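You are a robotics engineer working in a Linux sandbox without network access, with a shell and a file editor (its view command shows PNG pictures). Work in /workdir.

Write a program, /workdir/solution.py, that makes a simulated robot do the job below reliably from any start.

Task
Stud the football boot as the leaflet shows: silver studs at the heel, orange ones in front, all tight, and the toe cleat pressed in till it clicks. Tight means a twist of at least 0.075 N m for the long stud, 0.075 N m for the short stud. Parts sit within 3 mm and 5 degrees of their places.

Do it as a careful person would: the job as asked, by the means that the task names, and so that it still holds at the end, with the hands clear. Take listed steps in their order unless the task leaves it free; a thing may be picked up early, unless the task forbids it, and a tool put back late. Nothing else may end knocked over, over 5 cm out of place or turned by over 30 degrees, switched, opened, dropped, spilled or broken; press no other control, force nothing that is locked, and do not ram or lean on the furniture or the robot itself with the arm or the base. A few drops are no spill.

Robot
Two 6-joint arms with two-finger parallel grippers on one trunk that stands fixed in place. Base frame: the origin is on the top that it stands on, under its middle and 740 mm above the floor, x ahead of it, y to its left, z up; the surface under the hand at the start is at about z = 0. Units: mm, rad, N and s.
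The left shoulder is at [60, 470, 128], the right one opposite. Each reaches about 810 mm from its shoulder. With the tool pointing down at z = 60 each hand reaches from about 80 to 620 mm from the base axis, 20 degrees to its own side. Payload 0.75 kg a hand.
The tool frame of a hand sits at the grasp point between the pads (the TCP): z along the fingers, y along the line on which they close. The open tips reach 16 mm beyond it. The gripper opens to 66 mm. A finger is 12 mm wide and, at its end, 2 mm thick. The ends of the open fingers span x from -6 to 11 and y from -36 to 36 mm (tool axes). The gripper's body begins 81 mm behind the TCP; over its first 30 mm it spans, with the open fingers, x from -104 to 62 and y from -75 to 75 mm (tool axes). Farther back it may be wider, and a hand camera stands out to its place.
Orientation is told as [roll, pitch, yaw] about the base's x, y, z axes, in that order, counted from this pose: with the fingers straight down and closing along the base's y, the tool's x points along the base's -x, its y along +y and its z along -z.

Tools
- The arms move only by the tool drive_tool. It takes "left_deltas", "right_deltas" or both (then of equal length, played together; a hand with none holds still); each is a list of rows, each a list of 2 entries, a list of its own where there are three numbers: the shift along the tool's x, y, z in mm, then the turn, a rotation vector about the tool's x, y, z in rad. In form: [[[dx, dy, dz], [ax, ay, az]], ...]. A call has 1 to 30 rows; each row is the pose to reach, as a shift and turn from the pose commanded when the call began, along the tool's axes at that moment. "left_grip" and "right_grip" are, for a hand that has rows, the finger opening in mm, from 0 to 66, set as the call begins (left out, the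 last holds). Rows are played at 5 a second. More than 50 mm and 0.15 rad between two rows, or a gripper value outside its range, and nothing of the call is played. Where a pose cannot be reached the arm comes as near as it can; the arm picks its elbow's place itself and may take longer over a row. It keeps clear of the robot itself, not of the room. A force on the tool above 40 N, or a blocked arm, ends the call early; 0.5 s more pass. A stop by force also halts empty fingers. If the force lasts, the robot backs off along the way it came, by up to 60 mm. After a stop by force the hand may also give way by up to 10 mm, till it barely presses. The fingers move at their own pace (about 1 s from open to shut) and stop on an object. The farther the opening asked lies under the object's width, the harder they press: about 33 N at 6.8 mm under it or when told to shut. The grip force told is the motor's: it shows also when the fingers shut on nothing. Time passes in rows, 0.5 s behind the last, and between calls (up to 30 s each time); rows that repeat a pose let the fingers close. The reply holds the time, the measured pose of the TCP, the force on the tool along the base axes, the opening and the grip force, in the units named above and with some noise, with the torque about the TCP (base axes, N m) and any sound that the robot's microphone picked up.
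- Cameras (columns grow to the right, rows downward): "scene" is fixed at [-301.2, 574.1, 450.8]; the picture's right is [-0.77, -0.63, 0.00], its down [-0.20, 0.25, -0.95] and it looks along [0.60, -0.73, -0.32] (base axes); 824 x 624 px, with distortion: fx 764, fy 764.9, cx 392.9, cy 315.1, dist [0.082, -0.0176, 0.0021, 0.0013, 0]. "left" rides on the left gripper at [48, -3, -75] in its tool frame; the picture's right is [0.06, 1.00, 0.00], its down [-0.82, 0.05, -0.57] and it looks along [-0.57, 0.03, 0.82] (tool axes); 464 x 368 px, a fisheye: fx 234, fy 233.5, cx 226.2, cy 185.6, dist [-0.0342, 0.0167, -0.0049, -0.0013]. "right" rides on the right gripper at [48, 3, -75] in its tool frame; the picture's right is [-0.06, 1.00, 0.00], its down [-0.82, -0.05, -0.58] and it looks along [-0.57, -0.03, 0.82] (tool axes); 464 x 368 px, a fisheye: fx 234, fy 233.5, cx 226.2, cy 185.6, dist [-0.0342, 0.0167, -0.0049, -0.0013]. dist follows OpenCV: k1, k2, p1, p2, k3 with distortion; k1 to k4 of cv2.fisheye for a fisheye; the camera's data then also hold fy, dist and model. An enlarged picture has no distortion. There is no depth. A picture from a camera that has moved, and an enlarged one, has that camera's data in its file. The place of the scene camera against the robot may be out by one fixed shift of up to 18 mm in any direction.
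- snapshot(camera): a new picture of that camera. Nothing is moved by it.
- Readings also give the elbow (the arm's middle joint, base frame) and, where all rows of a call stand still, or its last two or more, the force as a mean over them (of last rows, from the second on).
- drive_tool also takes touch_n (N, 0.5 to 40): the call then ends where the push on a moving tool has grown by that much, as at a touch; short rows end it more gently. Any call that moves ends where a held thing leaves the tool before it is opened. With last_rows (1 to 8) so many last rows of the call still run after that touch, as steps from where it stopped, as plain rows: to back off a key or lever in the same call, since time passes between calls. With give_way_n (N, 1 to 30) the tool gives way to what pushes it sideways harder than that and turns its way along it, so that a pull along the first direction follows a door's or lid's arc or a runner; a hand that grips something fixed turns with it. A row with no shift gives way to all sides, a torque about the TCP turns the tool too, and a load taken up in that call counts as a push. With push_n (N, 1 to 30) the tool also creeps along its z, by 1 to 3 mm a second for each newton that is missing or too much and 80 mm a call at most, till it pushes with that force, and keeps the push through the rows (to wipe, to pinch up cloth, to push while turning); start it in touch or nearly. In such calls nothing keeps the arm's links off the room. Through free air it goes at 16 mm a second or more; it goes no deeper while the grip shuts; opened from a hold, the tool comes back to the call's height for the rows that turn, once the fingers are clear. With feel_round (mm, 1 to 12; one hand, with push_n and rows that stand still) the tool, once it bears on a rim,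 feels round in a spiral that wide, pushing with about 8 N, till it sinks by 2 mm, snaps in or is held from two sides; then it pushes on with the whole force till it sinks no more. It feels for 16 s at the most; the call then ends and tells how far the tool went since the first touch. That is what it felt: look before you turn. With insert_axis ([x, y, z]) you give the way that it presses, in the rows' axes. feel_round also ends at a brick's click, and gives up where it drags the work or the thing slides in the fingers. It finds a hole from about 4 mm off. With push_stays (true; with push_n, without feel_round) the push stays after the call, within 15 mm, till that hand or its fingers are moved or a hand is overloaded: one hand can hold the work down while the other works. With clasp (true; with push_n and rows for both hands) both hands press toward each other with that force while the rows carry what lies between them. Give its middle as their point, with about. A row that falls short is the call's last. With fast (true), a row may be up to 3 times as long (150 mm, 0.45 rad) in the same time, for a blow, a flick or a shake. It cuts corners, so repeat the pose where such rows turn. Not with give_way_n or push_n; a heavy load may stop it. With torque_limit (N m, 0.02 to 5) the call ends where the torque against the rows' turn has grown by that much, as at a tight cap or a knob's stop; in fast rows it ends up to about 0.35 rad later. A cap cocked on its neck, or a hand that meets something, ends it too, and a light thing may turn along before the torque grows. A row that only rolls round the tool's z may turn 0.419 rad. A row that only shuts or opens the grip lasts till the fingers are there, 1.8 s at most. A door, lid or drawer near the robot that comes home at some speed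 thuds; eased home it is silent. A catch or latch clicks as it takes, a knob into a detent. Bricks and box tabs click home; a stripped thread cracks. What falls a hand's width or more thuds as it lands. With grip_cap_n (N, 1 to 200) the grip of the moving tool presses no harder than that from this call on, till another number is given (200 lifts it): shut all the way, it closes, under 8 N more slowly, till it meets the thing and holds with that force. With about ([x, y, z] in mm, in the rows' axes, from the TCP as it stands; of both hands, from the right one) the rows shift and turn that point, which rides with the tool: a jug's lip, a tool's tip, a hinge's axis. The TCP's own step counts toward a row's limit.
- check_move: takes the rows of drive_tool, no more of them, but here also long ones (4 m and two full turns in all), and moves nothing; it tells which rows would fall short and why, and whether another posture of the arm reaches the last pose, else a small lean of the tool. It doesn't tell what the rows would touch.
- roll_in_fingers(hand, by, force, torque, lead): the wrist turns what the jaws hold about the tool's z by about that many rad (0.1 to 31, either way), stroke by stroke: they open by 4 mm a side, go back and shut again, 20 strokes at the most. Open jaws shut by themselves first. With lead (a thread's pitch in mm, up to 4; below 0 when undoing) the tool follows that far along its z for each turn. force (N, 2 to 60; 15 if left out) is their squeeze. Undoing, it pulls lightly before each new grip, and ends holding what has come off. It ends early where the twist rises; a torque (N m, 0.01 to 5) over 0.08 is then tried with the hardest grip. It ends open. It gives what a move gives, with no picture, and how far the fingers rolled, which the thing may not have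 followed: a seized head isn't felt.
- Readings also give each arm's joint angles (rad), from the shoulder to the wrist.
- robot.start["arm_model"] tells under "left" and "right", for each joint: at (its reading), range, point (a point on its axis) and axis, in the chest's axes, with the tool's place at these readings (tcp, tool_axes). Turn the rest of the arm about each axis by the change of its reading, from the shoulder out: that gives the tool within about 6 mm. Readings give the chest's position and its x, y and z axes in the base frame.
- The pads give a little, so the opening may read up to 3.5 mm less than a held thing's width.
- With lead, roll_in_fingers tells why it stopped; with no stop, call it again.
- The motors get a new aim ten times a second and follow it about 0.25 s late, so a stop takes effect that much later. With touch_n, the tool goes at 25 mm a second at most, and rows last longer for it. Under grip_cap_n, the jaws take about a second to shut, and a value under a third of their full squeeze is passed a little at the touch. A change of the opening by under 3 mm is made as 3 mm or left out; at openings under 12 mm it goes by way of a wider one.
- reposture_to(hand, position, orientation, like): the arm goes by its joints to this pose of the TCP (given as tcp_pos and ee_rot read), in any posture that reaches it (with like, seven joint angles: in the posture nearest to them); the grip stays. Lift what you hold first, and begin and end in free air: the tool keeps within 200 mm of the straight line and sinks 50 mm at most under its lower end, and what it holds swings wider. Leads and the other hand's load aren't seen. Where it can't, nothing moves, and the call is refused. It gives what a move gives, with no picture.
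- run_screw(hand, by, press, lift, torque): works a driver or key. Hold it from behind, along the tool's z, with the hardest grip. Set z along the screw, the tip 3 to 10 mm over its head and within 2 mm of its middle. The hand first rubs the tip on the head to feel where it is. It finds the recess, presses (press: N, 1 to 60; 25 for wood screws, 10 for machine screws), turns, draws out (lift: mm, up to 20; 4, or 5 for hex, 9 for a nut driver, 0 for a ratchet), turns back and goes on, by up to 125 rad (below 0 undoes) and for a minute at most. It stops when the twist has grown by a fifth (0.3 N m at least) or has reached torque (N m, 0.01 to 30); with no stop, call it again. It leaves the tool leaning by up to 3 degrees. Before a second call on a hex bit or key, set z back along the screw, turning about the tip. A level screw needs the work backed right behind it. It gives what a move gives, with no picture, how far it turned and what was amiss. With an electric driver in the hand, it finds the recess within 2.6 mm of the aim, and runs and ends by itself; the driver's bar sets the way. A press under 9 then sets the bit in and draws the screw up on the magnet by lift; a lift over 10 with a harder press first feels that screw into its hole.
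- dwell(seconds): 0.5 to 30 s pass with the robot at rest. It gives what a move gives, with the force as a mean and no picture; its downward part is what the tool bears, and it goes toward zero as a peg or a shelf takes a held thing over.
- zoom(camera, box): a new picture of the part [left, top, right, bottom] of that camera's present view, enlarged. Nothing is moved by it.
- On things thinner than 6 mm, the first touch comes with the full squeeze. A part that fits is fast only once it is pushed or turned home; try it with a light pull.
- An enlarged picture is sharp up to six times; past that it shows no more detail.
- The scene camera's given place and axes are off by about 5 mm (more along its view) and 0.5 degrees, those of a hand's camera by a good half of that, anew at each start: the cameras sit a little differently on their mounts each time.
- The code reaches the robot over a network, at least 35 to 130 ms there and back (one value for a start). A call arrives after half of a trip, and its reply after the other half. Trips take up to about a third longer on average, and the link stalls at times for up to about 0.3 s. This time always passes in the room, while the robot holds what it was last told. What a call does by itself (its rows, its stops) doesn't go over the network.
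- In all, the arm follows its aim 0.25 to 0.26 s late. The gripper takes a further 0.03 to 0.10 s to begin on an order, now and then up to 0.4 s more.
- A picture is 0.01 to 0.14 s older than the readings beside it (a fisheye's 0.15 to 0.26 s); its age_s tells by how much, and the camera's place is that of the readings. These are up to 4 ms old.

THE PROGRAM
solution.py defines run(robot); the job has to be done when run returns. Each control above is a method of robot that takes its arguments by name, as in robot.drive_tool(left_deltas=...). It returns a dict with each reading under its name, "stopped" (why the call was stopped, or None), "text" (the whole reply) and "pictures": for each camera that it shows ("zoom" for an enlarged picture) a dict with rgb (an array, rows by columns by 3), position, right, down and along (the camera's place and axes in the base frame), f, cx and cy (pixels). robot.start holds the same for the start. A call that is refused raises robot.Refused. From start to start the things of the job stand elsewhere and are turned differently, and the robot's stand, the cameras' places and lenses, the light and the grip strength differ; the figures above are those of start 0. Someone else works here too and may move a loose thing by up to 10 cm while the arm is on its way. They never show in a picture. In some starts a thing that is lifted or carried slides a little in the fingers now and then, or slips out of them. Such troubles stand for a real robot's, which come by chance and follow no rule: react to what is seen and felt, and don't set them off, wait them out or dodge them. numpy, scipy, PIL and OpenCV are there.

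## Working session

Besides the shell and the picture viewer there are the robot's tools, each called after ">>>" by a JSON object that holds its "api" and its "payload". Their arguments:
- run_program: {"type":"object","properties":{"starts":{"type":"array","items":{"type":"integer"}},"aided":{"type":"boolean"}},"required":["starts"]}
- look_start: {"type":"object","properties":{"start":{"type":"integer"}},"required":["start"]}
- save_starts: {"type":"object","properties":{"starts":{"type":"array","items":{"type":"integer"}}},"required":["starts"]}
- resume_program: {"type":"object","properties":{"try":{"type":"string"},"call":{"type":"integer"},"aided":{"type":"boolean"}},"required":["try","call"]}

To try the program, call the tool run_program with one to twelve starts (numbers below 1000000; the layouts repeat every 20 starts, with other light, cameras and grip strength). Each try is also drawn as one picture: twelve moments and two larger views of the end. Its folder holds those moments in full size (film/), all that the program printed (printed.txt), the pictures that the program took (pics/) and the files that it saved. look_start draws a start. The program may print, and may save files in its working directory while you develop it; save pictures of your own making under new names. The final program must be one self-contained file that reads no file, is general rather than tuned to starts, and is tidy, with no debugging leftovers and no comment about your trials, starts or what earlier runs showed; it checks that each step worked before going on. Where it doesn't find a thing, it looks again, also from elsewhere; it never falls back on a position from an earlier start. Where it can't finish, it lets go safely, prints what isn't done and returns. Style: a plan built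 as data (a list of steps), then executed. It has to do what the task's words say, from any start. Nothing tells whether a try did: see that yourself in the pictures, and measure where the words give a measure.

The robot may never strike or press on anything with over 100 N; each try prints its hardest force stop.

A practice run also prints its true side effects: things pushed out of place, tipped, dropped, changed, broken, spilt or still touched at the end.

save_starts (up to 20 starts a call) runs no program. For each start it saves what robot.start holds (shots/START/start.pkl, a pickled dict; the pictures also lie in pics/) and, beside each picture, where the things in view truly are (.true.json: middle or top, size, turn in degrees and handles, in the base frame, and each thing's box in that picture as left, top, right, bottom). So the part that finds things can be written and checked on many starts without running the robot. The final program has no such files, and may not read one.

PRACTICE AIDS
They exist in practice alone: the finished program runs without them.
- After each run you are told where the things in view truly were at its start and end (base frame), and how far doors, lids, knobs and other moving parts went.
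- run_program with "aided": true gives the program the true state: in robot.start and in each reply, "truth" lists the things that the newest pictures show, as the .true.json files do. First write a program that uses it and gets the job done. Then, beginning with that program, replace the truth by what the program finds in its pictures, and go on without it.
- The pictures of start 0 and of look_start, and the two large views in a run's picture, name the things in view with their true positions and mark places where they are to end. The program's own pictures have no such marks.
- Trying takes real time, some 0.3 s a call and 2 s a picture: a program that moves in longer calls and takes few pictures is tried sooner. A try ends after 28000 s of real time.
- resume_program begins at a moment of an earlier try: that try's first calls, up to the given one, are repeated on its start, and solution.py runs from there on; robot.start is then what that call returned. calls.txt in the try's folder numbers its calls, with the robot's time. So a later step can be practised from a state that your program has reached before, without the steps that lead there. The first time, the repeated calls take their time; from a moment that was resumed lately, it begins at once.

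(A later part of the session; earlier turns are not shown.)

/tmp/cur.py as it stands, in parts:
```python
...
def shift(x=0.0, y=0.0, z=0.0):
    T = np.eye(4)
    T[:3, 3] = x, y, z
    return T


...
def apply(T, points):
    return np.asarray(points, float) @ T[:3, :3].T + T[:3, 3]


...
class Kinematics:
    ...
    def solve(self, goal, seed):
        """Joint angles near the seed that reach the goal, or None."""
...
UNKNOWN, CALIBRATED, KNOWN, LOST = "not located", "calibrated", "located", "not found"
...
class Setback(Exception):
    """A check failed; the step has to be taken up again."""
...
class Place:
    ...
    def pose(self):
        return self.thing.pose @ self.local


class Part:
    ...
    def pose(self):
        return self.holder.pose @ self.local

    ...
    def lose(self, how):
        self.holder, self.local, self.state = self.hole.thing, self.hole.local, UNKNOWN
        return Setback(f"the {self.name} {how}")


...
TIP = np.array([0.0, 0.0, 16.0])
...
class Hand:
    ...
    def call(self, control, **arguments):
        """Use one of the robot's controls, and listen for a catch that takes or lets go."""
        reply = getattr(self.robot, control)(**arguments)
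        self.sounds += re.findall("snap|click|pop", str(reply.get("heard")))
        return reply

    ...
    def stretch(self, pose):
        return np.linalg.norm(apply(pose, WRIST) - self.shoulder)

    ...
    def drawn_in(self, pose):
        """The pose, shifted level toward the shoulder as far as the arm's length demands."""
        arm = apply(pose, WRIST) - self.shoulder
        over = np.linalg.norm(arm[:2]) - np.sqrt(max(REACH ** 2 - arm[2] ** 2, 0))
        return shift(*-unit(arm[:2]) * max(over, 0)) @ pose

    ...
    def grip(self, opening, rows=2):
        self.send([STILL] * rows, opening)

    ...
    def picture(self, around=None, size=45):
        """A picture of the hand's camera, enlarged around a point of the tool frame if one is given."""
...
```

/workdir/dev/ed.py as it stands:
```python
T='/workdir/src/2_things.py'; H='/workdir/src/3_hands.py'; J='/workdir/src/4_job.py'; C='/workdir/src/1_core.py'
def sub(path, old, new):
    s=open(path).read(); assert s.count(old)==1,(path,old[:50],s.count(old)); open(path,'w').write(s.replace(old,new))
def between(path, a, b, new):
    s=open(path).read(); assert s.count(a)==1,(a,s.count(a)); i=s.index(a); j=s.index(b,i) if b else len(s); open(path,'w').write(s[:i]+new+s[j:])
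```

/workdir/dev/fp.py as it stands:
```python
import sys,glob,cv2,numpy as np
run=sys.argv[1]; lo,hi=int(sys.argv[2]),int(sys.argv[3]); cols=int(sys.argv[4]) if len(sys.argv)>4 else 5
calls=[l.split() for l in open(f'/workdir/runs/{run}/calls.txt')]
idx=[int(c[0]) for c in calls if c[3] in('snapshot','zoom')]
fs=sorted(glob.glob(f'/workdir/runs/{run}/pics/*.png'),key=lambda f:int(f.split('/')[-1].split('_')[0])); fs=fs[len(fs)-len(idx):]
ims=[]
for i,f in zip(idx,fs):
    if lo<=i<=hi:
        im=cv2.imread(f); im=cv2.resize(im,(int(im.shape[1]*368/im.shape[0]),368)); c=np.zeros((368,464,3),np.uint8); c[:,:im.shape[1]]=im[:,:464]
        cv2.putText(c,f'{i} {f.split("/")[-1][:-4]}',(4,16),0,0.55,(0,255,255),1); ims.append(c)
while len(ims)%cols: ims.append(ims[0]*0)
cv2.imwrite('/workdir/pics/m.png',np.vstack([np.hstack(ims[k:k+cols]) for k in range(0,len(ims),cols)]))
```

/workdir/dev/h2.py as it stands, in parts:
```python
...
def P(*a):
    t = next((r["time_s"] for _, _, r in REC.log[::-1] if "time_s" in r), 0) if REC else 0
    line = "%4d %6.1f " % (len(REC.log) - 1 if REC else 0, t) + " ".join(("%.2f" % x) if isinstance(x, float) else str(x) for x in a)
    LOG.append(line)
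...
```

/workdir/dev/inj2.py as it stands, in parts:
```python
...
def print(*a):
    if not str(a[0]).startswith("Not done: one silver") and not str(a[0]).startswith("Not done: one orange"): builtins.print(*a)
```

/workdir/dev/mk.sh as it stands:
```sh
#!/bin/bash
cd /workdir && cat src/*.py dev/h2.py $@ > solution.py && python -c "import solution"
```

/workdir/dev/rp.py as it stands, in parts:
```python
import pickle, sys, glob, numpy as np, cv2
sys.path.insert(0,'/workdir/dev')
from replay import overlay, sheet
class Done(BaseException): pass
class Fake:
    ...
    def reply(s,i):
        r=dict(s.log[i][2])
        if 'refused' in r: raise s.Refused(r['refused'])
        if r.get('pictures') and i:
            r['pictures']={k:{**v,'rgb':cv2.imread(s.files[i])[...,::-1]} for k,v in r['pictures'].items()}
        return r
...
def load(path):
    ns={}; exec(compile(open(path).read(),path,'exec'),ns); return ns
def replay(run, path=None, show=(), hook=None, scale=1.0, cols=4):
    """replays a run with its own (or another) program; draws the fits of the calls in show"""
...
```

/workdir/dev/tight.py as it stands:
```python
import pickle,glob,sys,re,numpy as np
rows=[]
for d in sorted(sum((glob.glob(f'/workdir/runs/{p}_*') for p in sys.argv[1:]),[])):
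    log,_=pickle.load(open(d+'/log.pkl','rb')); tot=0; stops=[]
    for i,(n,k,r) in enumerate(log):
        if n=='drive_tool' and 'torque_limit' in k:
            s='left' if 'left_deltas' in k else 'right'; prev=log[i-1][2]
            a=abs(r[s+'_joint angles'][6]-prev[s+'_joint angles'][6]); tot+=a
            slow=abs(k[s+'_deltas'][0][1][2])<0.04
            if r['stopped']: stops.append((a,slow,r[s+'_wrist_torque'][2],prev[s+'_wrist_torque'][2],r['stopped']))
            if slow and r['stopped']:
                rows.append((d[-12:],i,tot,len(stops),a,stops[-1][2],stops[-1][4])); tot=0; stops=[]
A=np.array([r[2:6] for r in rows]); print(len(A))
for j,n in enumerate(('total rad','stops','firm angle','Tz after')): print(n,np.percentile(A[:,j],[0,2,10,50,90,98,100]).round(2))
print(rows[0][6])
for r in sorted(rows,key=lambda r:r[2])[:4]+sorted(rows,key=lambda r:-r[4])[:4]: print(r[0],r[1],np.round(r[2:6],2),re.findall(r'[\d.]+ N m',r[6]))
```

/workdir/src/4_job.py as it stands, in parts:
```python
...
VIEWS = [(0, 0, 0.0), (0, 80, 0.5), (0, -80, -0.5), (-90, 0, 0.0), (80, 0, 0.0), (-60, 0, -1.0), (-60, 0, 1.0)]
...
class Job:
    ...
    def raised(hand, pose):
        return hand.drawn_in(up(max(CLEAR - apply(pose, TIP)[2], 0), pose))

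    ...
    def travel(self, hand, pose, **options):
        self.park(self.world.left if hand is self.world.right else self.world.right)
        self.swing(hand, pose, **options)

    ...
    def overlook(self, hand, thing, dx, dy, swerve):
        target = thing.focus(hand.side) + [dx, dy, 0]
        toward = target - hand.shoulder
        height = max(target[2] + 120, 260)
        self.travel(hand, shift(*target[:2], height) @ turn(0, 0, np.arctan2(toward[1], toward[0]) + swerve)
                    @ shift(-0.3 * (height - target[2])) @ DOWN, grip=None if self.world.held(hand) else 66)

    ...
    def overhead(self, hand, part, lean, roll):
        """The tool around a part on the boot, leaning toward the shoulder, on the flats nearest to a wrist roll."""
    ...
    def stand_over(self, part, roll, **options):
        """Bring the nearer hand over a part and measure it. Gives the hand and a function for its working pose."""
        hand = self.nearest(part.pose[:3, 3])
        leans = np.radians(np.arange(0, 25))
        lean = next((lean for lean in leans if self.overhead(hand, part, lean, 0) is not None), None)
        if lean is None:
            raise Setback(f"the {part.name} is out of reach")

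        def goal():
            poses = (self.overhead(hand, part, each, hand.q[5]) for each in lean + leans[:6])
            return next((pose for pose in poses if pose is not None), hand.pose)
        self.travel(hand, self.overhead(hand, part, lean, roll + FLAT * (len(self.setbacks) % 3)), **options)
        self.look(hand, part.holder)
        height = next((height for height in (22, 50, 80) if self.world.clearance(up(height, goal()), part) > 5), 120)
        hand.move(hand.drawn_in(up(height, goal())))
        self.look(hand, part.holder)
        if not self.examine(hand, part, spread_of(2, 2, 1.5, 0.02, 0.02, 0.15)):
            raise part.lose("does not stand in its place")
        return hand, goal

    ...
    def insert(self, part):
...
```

```bash
cd /workdir && cat src/*.py > solution.py && cp solution.py final_036.py; grep -B16 -m1 "SETBACK" runs/036_start7114/log.txt | cut -c1-170; echo; grep -B12 -m1 "SETBACK" runs/036_start7410/log.txt | cut -c1-170; grep -h "heard" runs/036*/log.txt | cut -c13-60 | sort | uniq -c; python dev/slide.py 036; python dev/tight.py 036 2>&1 | tail -3
```

```text
 360  612.4    trim r [-0.37 -0.76  2.73] sag [  3.87  17.45  38.19  -4.76 -18.72   3.95] fr [1.01 1.01 1.5  1.5  0.99 1.38]
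 361  612.4    track r boot True share 0.92 n 310 step [-0.12 -0.08  0.15] pose [261.08  40.32 163.87  -4.85   0.73]
 362  612.4    measure orange stud share 1.00 step [ 0.06  0.08 -0.03  0.89 -0.65 -0.1 ] local [ 0.61 -0.07 18.3  60.98 14.62] in tool [ 0.61 -0.07 18.3 ] []
 362  612.4    off_seat [0.7  6.04]
 363  614.6    trim r [-0.21 -0.91  3.93] sag [  3.87  17.45  38.19  -4.76 -18.72   3.95] fr [1.01 1.01 1.5  1.5  0.99 1.38]
 364  614.6    track r boot True share 0.92 n 311 step [0.1  0.06 0.09] pose [261.1   40.4  163.88  -4.86   0.73]
 365  614.6    measure orange stud share 1.00 step [ 0.   -0.   -0.01 -0.   -0.06 -0.02] local [ 0.6  -0.06 18.31 60.99 14.6 ] in tool [ 0.6  -0.06 18.31] []
 365  614.6    off_seat [0.99 6.34]
 366  616.8    trim r [-0.01 -0.35  6.77] sag [  3.87  17.45  38.19  -4.76 -18.72   3.95] fr [1.01 1.01 1.5  1.5  0.99 1.38]
 367  616.8    track r boot True share 0.93 n 309 step [0.14 0.09 0.5 ] pose [261.12  40.45 163.9   -4.86   0.73]
 368  616.8    measure orange stud share 1.00 step [ 0.   -0.    0.   -0.01 -0.02 -0.  ] local [ 0.6  -0.06 18.31 60.98 14.6 ] in tool [ 0.6  -0.06 18.31] []
 368  616.8    off_seat [0.4  7.74]
 369  618.6    trim r [ 0.27 -0.58  1.76] sag [  3.87  17.45  38.19  -4.76 -18.72   3.95] fr [1.01 1.01 1.5  1.5  0.99 1.38]
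 370  618.6    track r boot True share 0.92 n 307 step [-0.15 -0.14 -0.62] pose [261.11  40.47 163.91  -4.86   0.73]
 371  618.6    measure orange stud share 1.00 step [-0.   -0.    0.   -0.01  0.01  0.01] local [ 0.6  -0.06 18.31 60.98 14.61] in tool [ 0.6  -0.06 18.31] []
 371  618.6    off_seat [ 0.7  11.47]
 371  618.6 !! SETBACK the orange stud has not gone into its place

 382  698.0    trim r [0.25 0.52 0.78] sag [-0.01 35.8   4.57 -0.57 -1.23 -2.26] fr [1.13 1.21 0.64 1.08 1.12 1.15]
 382  698.0    settle r [0.25 0.52 0.78]
 383  699.8    grip (10,) q7 -2.46 F [0.1, -1.8, -2.0] T [0.11, 0.0, 0.05] gap 14.90 28.30
 385  704.4    roll [2.93 0.41 0.   0.69] q7 2.92 F [-7.6, -15.8, -5.0] T [0.19, -0.13, 0.05] gap 14.90 28.10 tip [336.91 -11.8  170.32]
 387  709.4    roll [-2.31] q7 -2.31 F [-3.4, -5.9, -4.5] T [0.2, -0.07, -0.01] gap 25.90 0.10 tip [336.7  -12.31 170.82]
 388  709.4    measure orange stud share 0.98 step [-0.33  0.3   0.81 -0.39 -0.08 -0.07] local [ 70.29 -34.34   5.1   21.7    0.4 ] in tool [-1.01 -1.39 18.87] []
 389  711.3    trim r [-0.24 -0.26  1.84] sag [ 0.06 34.48  4.79 -0.62 -1.07 -1.97] fr [1.12 1.21 0.63 1.08 1.13 1.15]
 390  712.9    trim r [-0.24 -0.26  2.04] sag [ 0.11 34.66  1.98 -0.63  1.3  -1.7 ] fr [1.12 1.21 0.78 1.08 1.36 1.2 ]
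 391  714.5    trim r [-0.03  0.07  2.13] sag [ 0.06 34.51 -0.34 -0.4   2.64 -1.46] fr [1.12 1.21 0.9  1.08 1.49 1.24]
 392  716.2    trim r [0.42 0.68 2.31] sag [ 0.17 35.67 -5.3  -0.7   4.67 -1.24] fr [1.12 1.21 1.17 1.08 1.5  1.27]
 393  717.8    trim r [ 0.17 -0.09  1.94] sag [ 0.12 36.26 -8.76 -0.88  6.92 -1.17] fr [1.12 1.21 1.35 1.08 1.5  1.27]
 394  719.6    trim r [0.01 0.01 5.71] sag [ -0.13  35.28 -13.88  -0.25   9.84  -1.21] fr [1.12 1.21 1.5  1.08 1.5  1.27]
 394  719.6 !! SETBACK the right hand does not get to its place
      1    drive: head pan, tilt: [0.12, 1.023] | heard:
      9    drive: heard: snap
36_start7008 . . o(29|-0.9,+2.5) . . . .
36_start7114 . s(31|-0.0,+1.8) . . . . t(33|-0.3,+1.2)
36_start7211 . . . . . . .
36_start7307 . . . . . . .
36_start7410 . s(25|-0.9,+2.1) . o(25|-0.2,+1.7) . . .
36_start7502 . . . . . . .
36_start7600 . . . . o(29|+0.9,-2.4) . .
36_start7703 . . . . . . .
36_start7805 . . . . . o(24|+0.8,+3.6) . .
36_start7916 . . . . . . . .
72
silver 20 z at lodge [17.  17.9 19.  20.  21.8 22.1] x [-0.8 -0.   1.3  2.1  3. ] grip [22.8 28.5 30.6]
orange 40 z at lodge [15.1 17.2 18.  19.2 20.7 22.6] x [-0.5  0.6  1.9  2.6  4. ] grip [22.7 28.8 30.9]
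toe 12 z at lodge [17.2 17.2 17.9 19.3 19.8 19.9] x [1.  1.3 2.2 2.6 2.6] grip [26.  30.9 33.3]
36_start7502 214 [38.1   2.    0.04 -0.05] []
36_start7916 334 [ 3.804e+01  2.000e+00  3.000e-02 -5.000e-02] []
36_start7805 330 [ 3.78e+01  2.00e+00  3.00e-02 -1.10e-01] []
```

```bash
cd /workdir && grep -l "head pan" runs/036*/log.txt; grep -h "head pan" runs/036*/log.txt | grep heard | cut -c1-100; cat > dev/jq.py <<'E'
import sys,io,contextlib; sys.path.insert(0,'/workdir/dev')
from rp import *
run,lo,hi=sys.argv[1],int(sys.argv[2]),int(sys.argv[3]); out=[]
def hook(ns,F):
    H=ns['Hand']; s0=H.send
    def send(s,rows,grip=None,**o):
        a0=s.aim; r=s0(s,rows,grip,**o)
        if F.i>=lo:
            A=np.array([s.arm.solve(a0@ns['pose_of'](np.ravel(x)),s.q) for x in (rows[max(len(rows)-5,0)],rows[-1])],float)
            out.append(f"{F.i} n{len(rows)} exact {s.aim_exact} q {(s.q[[1,2,4]]*1e3).round()} far {((A[0]-s.q)[[1,2,4]]*1e3).round()} end {((A[1]-s.q)[[1,2,4]]*1e3).round()} stretch {s.stretch(s.pose):.0f} z {ns['apply'](s.pose,ns['TIP'])[2]:.1f} F {s.reply[s.side+'_wrist_force']}")
        if F.i>=hi: raise Done('')
        return r
    H.send=send
with contextlib.redirect_stdout(io.StringIO()): replay(run,hook=hook)
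print('\n'.join(out))
E
(python dev/jq.py 036_start7410 378 396 > /tmp/a.txt 2>&1 &  python dev/jq.py 036_start7114 348 372 > /tmp/b.txt 2>&1; wait); cat /tmp/a.txt; echo; cat /tmp/b.txt
```

```text
runs/036_start7008/log.txt
 690 1184.9    drive: head pan, tilt: [0.12, 1.023] | heard: snap
379 n8 exact True q [ 742.  567. 1792.] far [-7. -3.  1.] end [-37.  -9.   7.] stretch 596 z 171.0 F [7.0, 12.2, 3.1]
380 n5 exact True q [ 743.  573. 1797.] far [-36.  -5.   9.] end [-36. -12.   3.] stretch 595 z 168.6 F [3.1, 7.0, 1.3]
381 n5 exact True q [ 742.  559. 1803.] far [-35.  -5.   4.] end [-35.   0.  -2.] stretch 596 z 173.3 F [4.1, 7.3, 2.6]
382 n7 exact True q [ 744.  565. 1797.] far [-37.   3.  -4.] end [-37.  -1.   1.] stretch 596 z 170.6 F [-2.9, -5.8, -4.3]
383 n2 exact True q [ 742.  553. 1807.] far [-35.  12.  -9.] end [-35.  12.  -9.] stretch 596 z 175.3 F [0.1, -1.8, -2.0]
384 n2 exact True q [ 742.  555. 1805.] far [-1. -7.  3.] end [-1. -7.  3.] stretch 596 z 174.4 F [2.2, 3.1, 2.8]
385 n15 exact True q [ 757.  542. 1818.] far [-16.   9. -12.] end [-18.  12. -14.] stretch 597 z 170.3 F [-7.6, -15.8, -5.0]
386 n2 exact True q [ 757.  541. 1818.] far [-36.  -4.   1.] end [-36.  -4.   1.] stretch 597 z 170.4 F [-3.9, -3.9, -12.5]
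387 n16 exact True q [ 756.  542. 1820.] far [-33.  -9.   2.] end [-34.  -6.  -0.] stretch 597 z 170.8 F [-3.4, -5.9, -4.5]
389 n5 exact True q [ 752.  546. 1817.] far [-32.  -0.  -4.] end [-32.  -5.   1.] stretch 597 z 171.8 F [0.4, 0.5, -2.3]
390 n5 exact True q [ 753.  544. 1819.] far [-35.   8. -11.] end [-35.   3.  -6.] stretch 597 z 172.0 F [4.5, 6.9, 3.2]
391 n5 exact True q [ 752.  544. 1816.] far [-34.  11. -11.] end [-34.   5.  -5.] stretch 597 z 172.1 F [5.0, 8.1, 2.7]
392 n5 exact True q [ 756.  538. 1818.] far [-38.  22. -15.] end [-38.  14.  -8.] stretch 597 z 172.3 F [-2.9, -4.2, -2.7]
393 n5 exact True q [ 757.  536. 1823.] far [-37.  25. -18.] end [-37.  15. -11.] stretch 597 z 171.9 F [-5.0, -7.9, -5.6]
394 n5 exact True q [ 754.  528. 1827.] far [-33.  34. -22.] end [-33.  23. -15.] stretch 598 z 175.7 F [-2.8, -7.6, -2.9]
395 n10 exact True q [ 664.  555. 1890.] far [-56.  14.   2.] end [-28.   2.  -5.] stretch 596 z 215.3 F [-1.1, -1.9, -1.5]
396 n15 exact True q [ 684.  556. 1884.] far [-17. -16.   7.] end [-44.  -6.  -0.] stretch 596 z 205.0 F [6.7, 12.5, 4.5]

348 n30 exact True q [ 287. 1117. 1510.] far [-71.  65. -13.] end [  8. -43.  13.] stretch 543 z 241.2 F [-5.2, -7.8, -4.2]
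349 n26 exact True q [ 700.  570. 1633.] far [  8. -57.  28.] end [-13. -46.  24.] stretch 596 z 202.1 F [1.7, 3.0, 0.4]
351 n5 exact True q [ 674.  674. 1557.] far [-45. -26.  17.] end [-23. -37.  20.] stretch 589 z 186.6 F [5.9, 13.7, 5.4]
354 n5 exact True q [ 651.  747. 1501.] far [-43. -25.  15.] end [-20. -37.  19.] stretch 584 z 177.3 F [-0.3, -0.3, -2.4]
355 n5 exact True q [ 652.  749. 1503.] far [-18. -25.  13.] end [-18. -37.  17.] stretch 584 z 176.1 F [-1.3, -4.4, -4.0]
357 n8 exact True q [ 652.  752. 1502.] far [-17. -11.   3.] end [-17. -23.   7.] stretch 583 z 175.4 F [0.7, 0.6, 0.2]
360 n8 exact True q [ 655.  754. 1504.] far [-21. -10.  -2.] end [-21. -22.   2.] stretch 583 z 172.6 F [-3.3, -9.8, -5.9]
363 n7 exact True q [ 654.  754. 1505.] far [-17. -14.   1.] end [-17. -26.   5.] stretch 583 z 172.8 F [-4.4, -11.2, -5.1]
366 n7 exact True q [ 654.  749. 1506.] far [-17.  -4.  -4.] end [-17. -16.   0.] stretch 583 z 174.7 F [-5.2, -11.9, -4.8]
369 n5 exact True q [ 653.  742. 1511.] far [-16. -47.  19.] end [-16. -35.  15.] stretch 584 z 177.2 F [3.0, 10.6, 4.8]
372 n9 exact True q [ 692.  542. 1673.] far [  4. -46.  19.] end [-20. -34.  14.] stretch 597 z 214.8 F [-1.1, -3.7, -3.1]
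```

```bash
cd /workdir && PYTHONPATH=dev python - <<'E'
from ed import *
sub(J,'''        leans = np.radians(np.arange(0, 25))
        lean = next((lean for lean in leans if self.overhead(hand, part, lean, 0) is not None), None)
        if lean is None:
            raise Setback(f"the {part.name} is out of reach")

        def goal():
            poses = (self.overhead(hand, part, each, hand.q[5]) for each in lean + leans[:6])
''','''        leans = [lean for lean in np.radians(np.arange(0, 30)) if self.overhead(hand, part, lean, 0) is not None]
        if not leans:
            raise Setback(f"the {part.name} is out of reach")
        lean = leans[min(2 * (len(self.setbacks) % 4), len(leans) - 1)]

        def goal():
            poses = (self.overhead(hand, part, each, hand.q[5]) for each in lean + np.radians(np.arange(6)))
''')
E
cat > dev/inj4.py <<'E'

_mp = make_plan
def make_plan(world):
    return [s for s in _mp(world) if s.verb in ("calibrate", "locate", "align", "insert")]
RNG = np.random.default_rng(5)
def lodge(s, part, places):
    hand = part.holder; a, b = hand.pose, s.raised(hand, shift(*places[0].pose[:3, 3] - hand.pose[:3, 3]) @ hand.pose)
    f = np.random.default_rng(int(abs(hand.q[0]) * 1e6)).uniform(0.0, 1.0)
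    s.travel(hand, hand.drawn_in(shift(*f * (b - a)[:3, 3]) @ a))
    P("DROP", part.name, apply(hand.pose, TIP)); hand.grip(40, 6)
    part.lose("x"); part.state = LOST; part.seat = None
    raise Setback("dropped")
Job.lodge = lodge
_fin = Job.finish
def finish(s):
    for thing in (s.boot, s.kit):
        for hand in s.world.hands:
            for view in VIEWS[:3]:
                with suppress(Setback):
                    s.overlook(hand, thing, *view); hand.picture(); P("VIEW", hand.side, thing.name)
    _fin(s); P("TRUTH", s.world.left.call("snapshot", camera="scene").get("truth"))
Job.finish = finish
def print(*a): pass
E
dev/mk.sh dev/inj4.py
```

```text
(no output)
```

>>> {"api": "run_program", "payload": {"starts": [1,14,5], "aided": true}}

```text
start 1: the program ran to its end; ended at 302 s after 179 calls; force stops 0; side effects: none; picture: runs/037_start1/film.png
truly, at the start (base frame, mm): mounted football boot middle [305.0, -25.0, 85.0], turned -90.0 degrees; long stud middle [355.0, 190.0, 25.0], turned -90.0 degrees; long stud middle [295.0, 190.0, 25.0], turned -90.0 degrees; short stud middle [370.0, -230.0, 23.0], turned -90.0 degrees; short stud middle [315.0, -230.0, 23.0], turned -90.0 degrees; short stud middle [370.0, -285.0, 23.0], turned -90.0 degrees; short stud middle [315.0, -285.0, 23.0], turned -90.0 degrees; toe cleat middle [260.0, -257.0, 24.0], turned -90.0 degrees; stud kit board middle [325.0, -25.0, 10.0], turned -90.0 degrees; stud leaflet middle [620.0, -25.0, 133.0], turned -90.0 degrees
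truly, at the end (base frame, mm): mounted football boot middle [305.0, -25.0, 85.0], turned -90.0 degrees; long stud middle [393.0, 233.0, 15.0], turned -27.0 degrees; long stud middle [182.0, 191.0, 8.0], turned 20.0 degrees; short stud middle [397.0, -198.0, 14.0], turned -177.0 degrees; short stud middle [322.0, -173.0, 16.0], turned -90.0 degrees; short stud middle [347.0, -245.0, 30.0], turned 70.0 degrees; short stud middle [393.0, -142.0, 16.0], turned -161.0 degrees; toe cleat middle [257.0, -183.0, 12.0], turned -6.0 degrees

start 14: the program ran to its end; ended at 287 s after 166 calls; force stops 1, the hardest at 41 N; side effects: boot stud5 on the floor; picture: runs/037_start14/film.png
truly, at the start (base frame, mm): mounted football boot middle [258.0, 37.0, 85.0], turned -5.0 degrees; long stud middle [305.0, 190.0, 25.0], turned -90.0 degrees; long stud middle [245.0, 190.0, 25.0], turned -90.0 degrees; short stud middle [320.0, -230.0, 23.0], turned -90.0 degrees; short stud middle [265.0, -230.0, 23.0], turned -90.0 degrees; short stud middle [320.0, -285.0, 23.0], turned -90.0 degrees; short stud middle [265.0, -285.0, 23.0], turned -90.0 degrees; toe cleat middle [210.0, -257.0, 24.0], turned -90.0 degrees; stud kit board middle [275.0, -25.0, 10.0], turned -90.0 degrees; stud leaflet middle [570.0, -25.0, 133.0], turned -90.0 degrees
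truly, at the end (base frame, mm): mounted football boot middle [258.0, 37.0, 85.0], turned -5.0 degrees; long stud middle [234.0, 136.0, 14.0], turned -156.0 degrees; long stud middle [197.0, 101.0, 32.0], turned -90.0 degrees; short stud middle [-4.0, -266.0, 8.0], turned -171.0 degrees; short stud middle [258.0, -173.0, 14.0], turned 75.0 degrees; short stud middle [274.0, -162.0, 14.0], turned 67.0 degrees; toe cleat middle [210.0, -257.0, 24.0], turned -90.0 degrees

start 5: the program ran to its end; ended at 306 s after 166 calls; force stops 0; side effects: none; picture: runs/037_start5/film.png
truly, at the start (base frame, mm): mounted football boot middle [194.0, 45.0, 85.0], turned 85.0 degrees; long stud middle [244.0, 227.0, 25.0], turned -88.0 degrees; long stud middle [184.0, 225.0, 25.0], turned -88.0 degrees; short stud middle [272.0, -192.0, 23.0], turned -88.0 degrees; short stud middle [217.0, -194.0, 23.0], turned -88.0 degrees; short stud middle [274.0, -247.0, 23.0], turned -88.0 degrees; short stud middle [219.0, -249.0, 23.0], turned -88.0 degrees; toe cleat middle [163.0, -223.0, 24.0], turned -88.0 degrees; stud kit board middle [221.0, 11.0, 10.0], turned -88.0 degrees; stud leaflet middle [520.0, 26.0, 133.0], turned -92.0 degrees
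truly, at the end (base frame, mm): mounted football boot middle [194.0, 45.0, 85.0], turned 85.0 degrees; long stud middle [225.0, 11.0, 163.0], turned -148.0 degrees; long stud middle [214.0, -14.0, 163.0], turned -149.0 degrees; short stud middle [112.0, -112.0, 14.0], turned 178.0 degrees; short stud middle [263.0, -125.0, 16.0], turned -89.0 degrees; short stud middle [113.0, -61.0, 14.0], turned 113.0 degrees; toe cleat middle [90.0, -325.0, 6.0], turned 152.0 degrees
```

```bash
cd /workdir && python - <<'E'
import pickle,numpy as np,re,sys,cv2
sys.path.insert(0,'dev')
from rp import Fake
ims=[]
for run in ('037_start1','037_start14','037_start5'):
    F=Fake(run); print(run); seen={}
    for l in open(f'runs/{run}/log.txt'):
        if 'DROP' in l: print('  ',l[13:].strip())
    views=[int(l.split()[0]) for l in open(f'runs/{run}/log.txt') if 'VIEW' in l]
    for i in views+[len(F.log)-1]:
        for t in F.log[i][2].get('truth',[]):
            if t['size'][0]<50: seen[tuple(np.round(np.array(t['centre'])/6))]=t
    for t in seen.values(): print('  ',t['name'],t['centre'],t['yaw'],t['tilt'])
    ims.append(np.hstack([list(F.reply(i)['pictures'].values())[0]['rgb'][...,::-1] for i in (views[0],views[3],views[6],views[9])]))
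cv2.imwrite('pics/m.png',np.vstack(ims)); print(t)
E
```

```text
037_start1
   ROP silver stud [330.58  87.15 209.65]
   ROP silver stud [339.15  86.81 214.51]
   ROP orange stud [ 333.3  -143.17  214.8 ]
   ROP orange stud [ 357.02 -170.92  213.2 ]
   ROP orange stud [ 323.69 -177.3   213.11]
   ROP orange stud [ 364.91 -166.57  215.66]
   ROP toe cleat [ 278.52 -226.3   215.99]
   long stud [393.0, 233.0, 15.0] -27.0 103
   long stud [182.0, 191.0, 8.0] 20.0 90
   short stud [397.0, -198.0, 14.0] -177.0 90
   short stud [322.0, -173.0, 16.0] -90.0 0
   short stud [347.0, -245.0, 30.0] 70.0 180
   short stud [393.0, -142.0, 16.0] -161.0 180
   toe cleat [257.0, -183.0, 12.0] -6.0 90
037_start14
   ROP silver stud [205.34 102.73 214.3 ]
   ROP silver stud [257.5  131.59 215.56]
   ROP orange stud [ 280.9  -216.97  213.88]
   ROP orange stud [ 326.32 -244.31  216.6 ]
   ROP orange stud [ 268.49 -218.49  216.59]
   ROP orange stud [ 239.77 -303.58  233.96]
   long stud [234.0, 136.0, 14.0] -156.0 90
   long stud [197.0, 101.0, 32.0] -90.0 1
   short stud [324.0, -450.0, 254.0] -148.0 22
   short stud [258.0, -173.0, 14.0] 75.0 90
   short stud [326.0, -136.0, -730.0] 118.0 125
   short stud [274.0, -162.0, 14.0] 67.0 90
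   toe cleat [210.0, -257.0, 24.0] -90.0 0
   short stud [233.0, -25.0, 259.0] -80.0 21
   short stud [226.0, -25.0, 268.0] -49.0 21
   short stud [226.0, -69.0, 270.0] -113.0 21
   short stud [212.0, -312.0, 242.0] -103.0 21
   short stud [257.0, -251.0, 238.0] -66.0 20
   short stud [189.0, -344.0, 242.0] -145.0 22
   short stud [-4.0, -266.0, 8.0] -171.0 90
037_start5
   ROP silver stud [195.84   3.27 209.53]
   ROP silver stud [206.32  28.37 210.66]
   ROP orange stud [188.07 -58.09 211.14]
   ROP orange stud [ 254.58 -120.76  213.14]
   ROP orange stud [191.96 -61.01 211.52]
   ROP orange stud [242.42 -11.61 210.61]
   ROP toe cleat [171.94 -90.01 211.42]
   long stud [225.0, 11.0, 163.0] -148.0 90
   long stud [214.0, -14.0, 163.0] -149.0 90
   short stud [238.0, 46.0, 27.0] -41.0 90
   short stud [112.0, -112.0, 14.0] 178.0 90
   short stud [263.0, -125.0, 16.0] -89.0 0
   short stud [113.0, -61.0, 14.0] 113.0 48
   toe cleat [90.0, -325.0, 6.0] 152.0 90
{'name': 'toe cleat', 'centre': [90.0, -325.0, 6.0], 'size': [12.0, 25.0, 20.0], 'yaw': 152.0, 'tilt': 90, 'foot_top_z': [0.0, 12.0]}
```

View /workdir/pics/m.png

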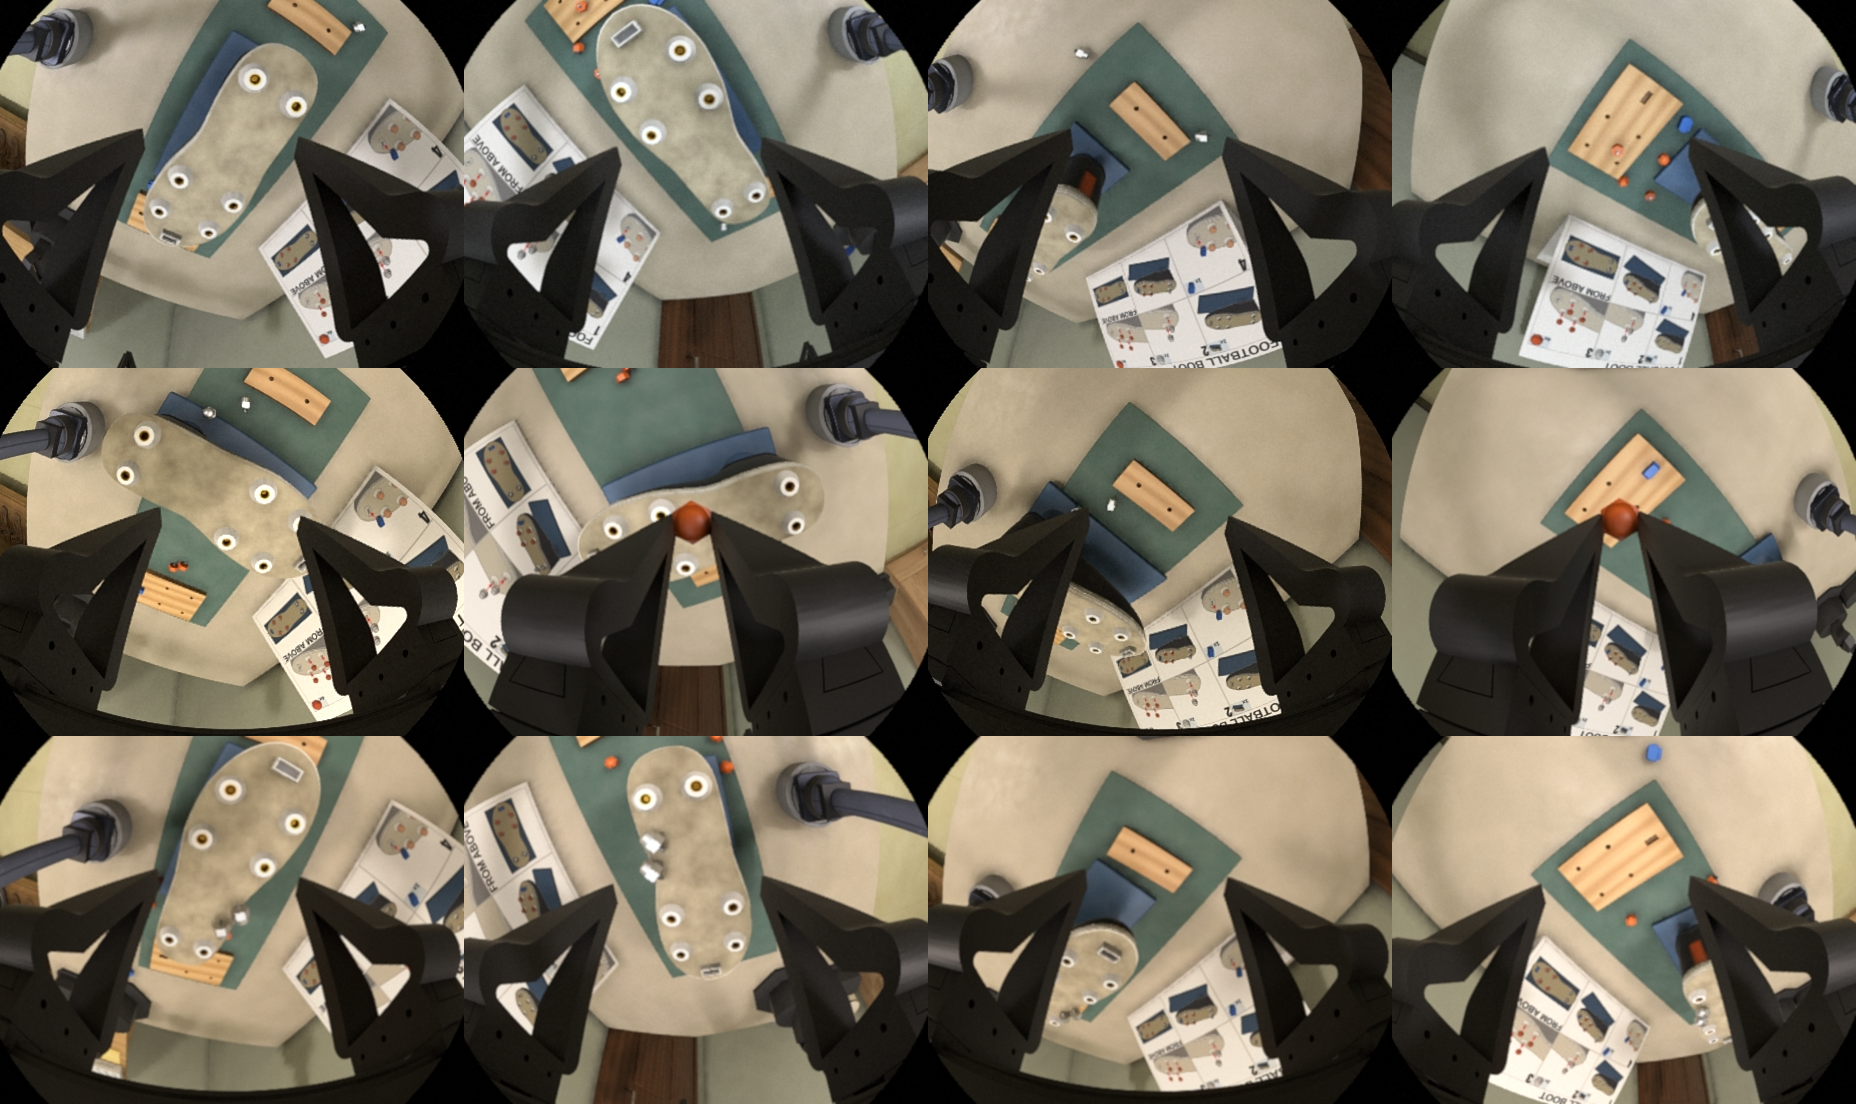

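```bash
cd /workdir && grep -n "SETBACK\|drive:\|DROP\|Trace\|REFUSED\|INSERT\|SEEK\|route" runs/037_start14/log.txt | cut -c1-210 | sed -n 14,60p
```

```text
74:  54   86.2    route orange stud ('right', array([-3.84, -6.64, 17.35, 60.  , 22.  ]), 16.0)
85:  70  119.3 DROP orange stud [ 280.9  -216.97  213.88]
86:  71  121.5    drive: heard: thud
88:  71  121.5 !! SETBACK the orange stud x
89:  71  121.5 !! SETBACK dropped
91:  71  121.5 INSERT orange stud
98:  71  121.5    route orange stud ('right', array([  3.84,  -6.64,  17.35, 120.  ,  22.  ]), 16.0)
111:  87  145.4 DROP orange stud [ 326.32 -244.31  216.6 ]
112:  88  147.6    drive: heard: thud, thud, thud, thud
114:  88  147.6 !! SETBACK the orange stud x
115:  88  147.6 !! SETBACK dropped
117:  88  147.6 INSERT orange stud
124:  88  147.6    route orange stud ('right', array([ -3.84,   6.64,  17.35, -60.  ,  22.  ]), 16.0)
129: 101  170.1    drive: stopped in row 3 (right hand): the force on the tool passed its limit at 41 N (the readings are from after the stop)
130: 101  170.1 !! SETBACK stopped in row 3 (right hand): the force on the tool passed its limit at 41 N (the readings are from after the stop); the commanded pose is now the measured one
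134: 103  174.1 INSERT orange stud
141: 103  174.1    route orange stud ('right', array([  7.67,   0.  ,  17.35, 180.  ,  22.  ]), 16.0)
154: 117  194.9 DROP orange stud [ 268.49 -218.49  216.59]
155: 118  197.1    drive: heard: thud
157: 118  197.1 !! SETBACK the orange stud x
158: 118  197.1 !! SETBACK dropped
160: 118  197.1 INSERT orange stud
167: 118  197.1    route orange stud ('right', array([   3.84,    6.64,   17.35, -120.  ,   22.  ]), 16.0)
181: 134  219.6 !! SETBACK a place is out of reach
183: 134  219.6 INSERT orange stud
184: 134  219.6 !! SETBACK a place is out of reach
186: 134  219.6 INSERT orange stud
187: 134  219.6 !! SETBACK a place is out of reach
189: 134  219.6 INSERT orange stud
190: 134  219.6 !! SETBACK a place is out of reach
192: 134  219.6 INSERT orange stud
193: 134  219.6 !! SETBACK a place is out of reach
195: 134  219.6 INSERT orange stud
196: 134  219.6 !! SETBACK a place is out of reach
198: 134  219.6 INSERT orange stud
199: 134  219.6 !! SETBACK a place is out of reach
201: 134  219.6 INSERT orange stud
202: 134  219.6 !! SETBACK a place is out of reach
204: 134  219.6 INSERT orange stud
205: 134  219.6 !! SETBACK a place is out of reach
207: 134  219.6 INSERT orange stud
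208: 134  219.6 !! SETBACK a place is out of reach
222: 163  281.6 DROP orange stud [ 239.77 -303.58  233.96]
223: 164  283.9    drive: heard: thud
225: 164  283.9 !! SETBACK the orange stud x
226: 164  283.9 !! SETBACK dropped
```

```bash
cd /workdir && sed -n 124,133p runs/037_start14/log.txt | cut -c1-200; python - <<'E'
import pickle
L=pickle.load(open('/workdir/runs/037_start14/log.pkl','rb'))[0]
for i in range(96,103):
    n,k,r=L[i]
    if n=='drive_tool': print(i,len(k['right_deltas']),[round(x,1) for x in k['right_deltas'][-1][0]],r['right_tcp_pos'],r['right_ee_rot'],r['right_wrist_force'])
E
python dev/fp.py 037_start14 92 101 4; grep -h "force on the tool" runs/02[4-9]*/log.txt runs/036*/log.txt | cut -c1-100
```

```text
  88  147.6    route orange stud ('right', array([ -3.84,   6.64,  17.35, -60.  ,  22.  ]), 16.0)
  90  154.4    track r kit board True share 0.93 n 313 step [-1.32  2.36 -1.05] pose [277.69 -24.92   0.01   0.25   0.02]
  92  156.9    track r kit board True share 0.86 n 359 step [-0.07 -0.34 -0.4 ] pose [277.82 -24.83   0.01   0.26   0.02]
  94  159.3    track r kit board True share 0.87 n 391 step [ 0.13 -0.37 -0.48] pose [278.05 -24.67   0.01   0.25   0.02]
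  95  159.3    measure orange stud share 1.00 step [ 0.04 -0.04  0.15  0.6   0.07 -0.29] local [  -9.96 -205.04   20.15   -0.29    0.61] in tool [-8.22  0.32 41.12] [([265.0, -230.0, 23.0], -90.0, 0),
 101  170.1    drive: stopped in row 3 (right hand): the force on the tool passed its limit at 41 N (the readings are from after the stop)
 101  170.1 !! SETBACK stopped in row 3 (right hand): the force on the tool passed its limit at 41 N (the readings are from after the stop); the commanded pose is now the measured one
 101  170.1 RECOVER
 103  174.1    renew r [-0.19 -0.06  0.24 -2.    0.    0.  ]
 103  174.1    renew r [-0.19 -0.06  0.24 -2.    0.    0.  ]
96 7 [-8.2, 0.1, 19.6] [274.5, -225.5, 52.9] [-0.056, 0.412, 2.068] [5.7, -3.8, 13.0]
97 7 [-2.9, 3.3, 3.5] [274.8, -230.5, 49.4] [-0.035, 0.424, 2.065] [7.0, -7.2, 19.8]
98 7 [-3.8, 2.5, 1.8] [273.4, -229.9, 49.0] [-0.031, 0.422, 2.072] [9.5, -3.7, 21.2]
99 7 [-3.4, 2.2, 1.8] [272.7, -229.4, 47.9] [-0.029, 0.419, 2.07] [9.2, -7.2, 24.5]
100 5 [-3.0, 2.0, 1.6] [271.3, -228.2, 47.3] [-0.028, 0.414, 2.068] [10.5, -8.8, 27.8]
101 5 [-2.3, 1.8, 1.7] [272.8, -229.4, 45.6] [-0.026, 0.421, 2.07] [1.8, 0.2, -0.4]
102 13 [56.6, 0.3, -164.4] [259.6, -219.0, 221.4] [0.014, 0.384, 2.115] [-1.0, -0.8, 0.7]
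 597 1068.3    drive: stopped in row 3 (right hand): the force on the tool passed its limit at 40 N 
 597 1068.3 !! SETBACK stopped in row 3 (right hand): the force on the tool passed its limit at 40 N
```

View /workdir/pics/m.png

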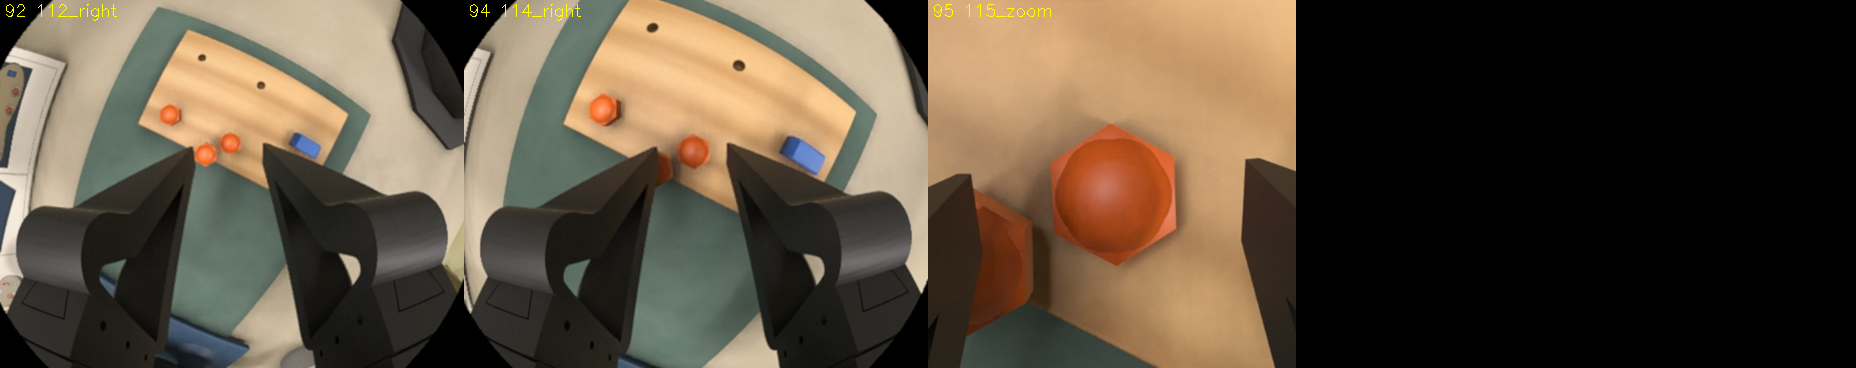

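```bash
cd /workdir && cat dev/b3.py | head -40; head -c 400 dev/layouts.json
```

```text
import sys,json,time,pickle; sys.path.insert(0,'/workdir/dev')
import numpy as np,glob
ns={}; exec(compile(''.join(open(f).read() for f in sorted(glob.glob('/workdir/src/*.py'))),'all','exec'),ns); globals().update(ns)
np.set_printoptions(precision=2,suppress=True,linewidth=200)
L=json.load(open('/workdir/dev/layouts.json')); L['10'][2]=[275,-25,10]
class R: Refused=ValueError
for k in (sys.argv[1:] or L):
    b,by,kp,ky=L[k]
    r=R(); r.start=pickle.load(open(f'/workdir/shots/{k}/start.pkl','rb'))
    job=Job(r); w=job.world
    job.boot.pose=shift(b[0],b[1],163)@turn(0,0,np.radians(by)); job.kit.pose=shift(kp[0],kp[1],0)@turn(0,0,np.radians(ky))
    out=[]; t=time.time()
    for p in w.parts:
        sh=job.nearest(p.pose[:3,3]).shoulder
        p.seat=max(job.vacant(p.seats),key=lambda s:np.linalg.norm(s.pose[:3,3]-sh)); txt=''
        for n in range(3):
            place,way=next(((pl,wy) for pl in [p.seat]+job.stopovers(p) if (wy:=job.route(p,pl))),(None,None))
            if way is None: txt+='NONE'; break
            h,hold,width=way; c,tn=job.best_turn(h,p,place,hold); goal=place.pose@tn@up(place.rest,hold)
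            txt+='%s%+3.0f w%2.0f c%2.0f/%2.0f'%(h.side[0],-np.degrees(np.arcsin(hold[2,0])),width,w.clearance(p.pose@hold,p),w.clearance(goal,p))
            p.holder,p.local=job.boot,place.local@tn
            if place is p.seat: break
            txt+=' > '
        out.append(txt)
    print(k.rjust(2),' | '.join(out),'%.1fs'%(time.time()-t))
{"0": [[220.0, 5.0, 85.0], -65.0, [225.0, 25.0, 10.0], 0.0], "1": [[305.0, -25.0, 85.0], -90.0, [325.0, -25.0, 10.0], 0.0], "2": [[259.0, 72.0, 85.0], -95.0, [274.0, 27.0, 10.0], 1.0], "3": [[212.0, -1.0, 85.0], -112.0, [225.0, -25.0, 10.0], 0.0], "4": [[223.0, 3.0, 85.0], -77.0, [225.0, -25.0, 10.0], 0.0], "5": [[194.0, 45.0, 85.0], 85.0, [221.0, 11.0, 10.0], 2.0], "6": [[258.0, -71.0, 85.0], 14.
```

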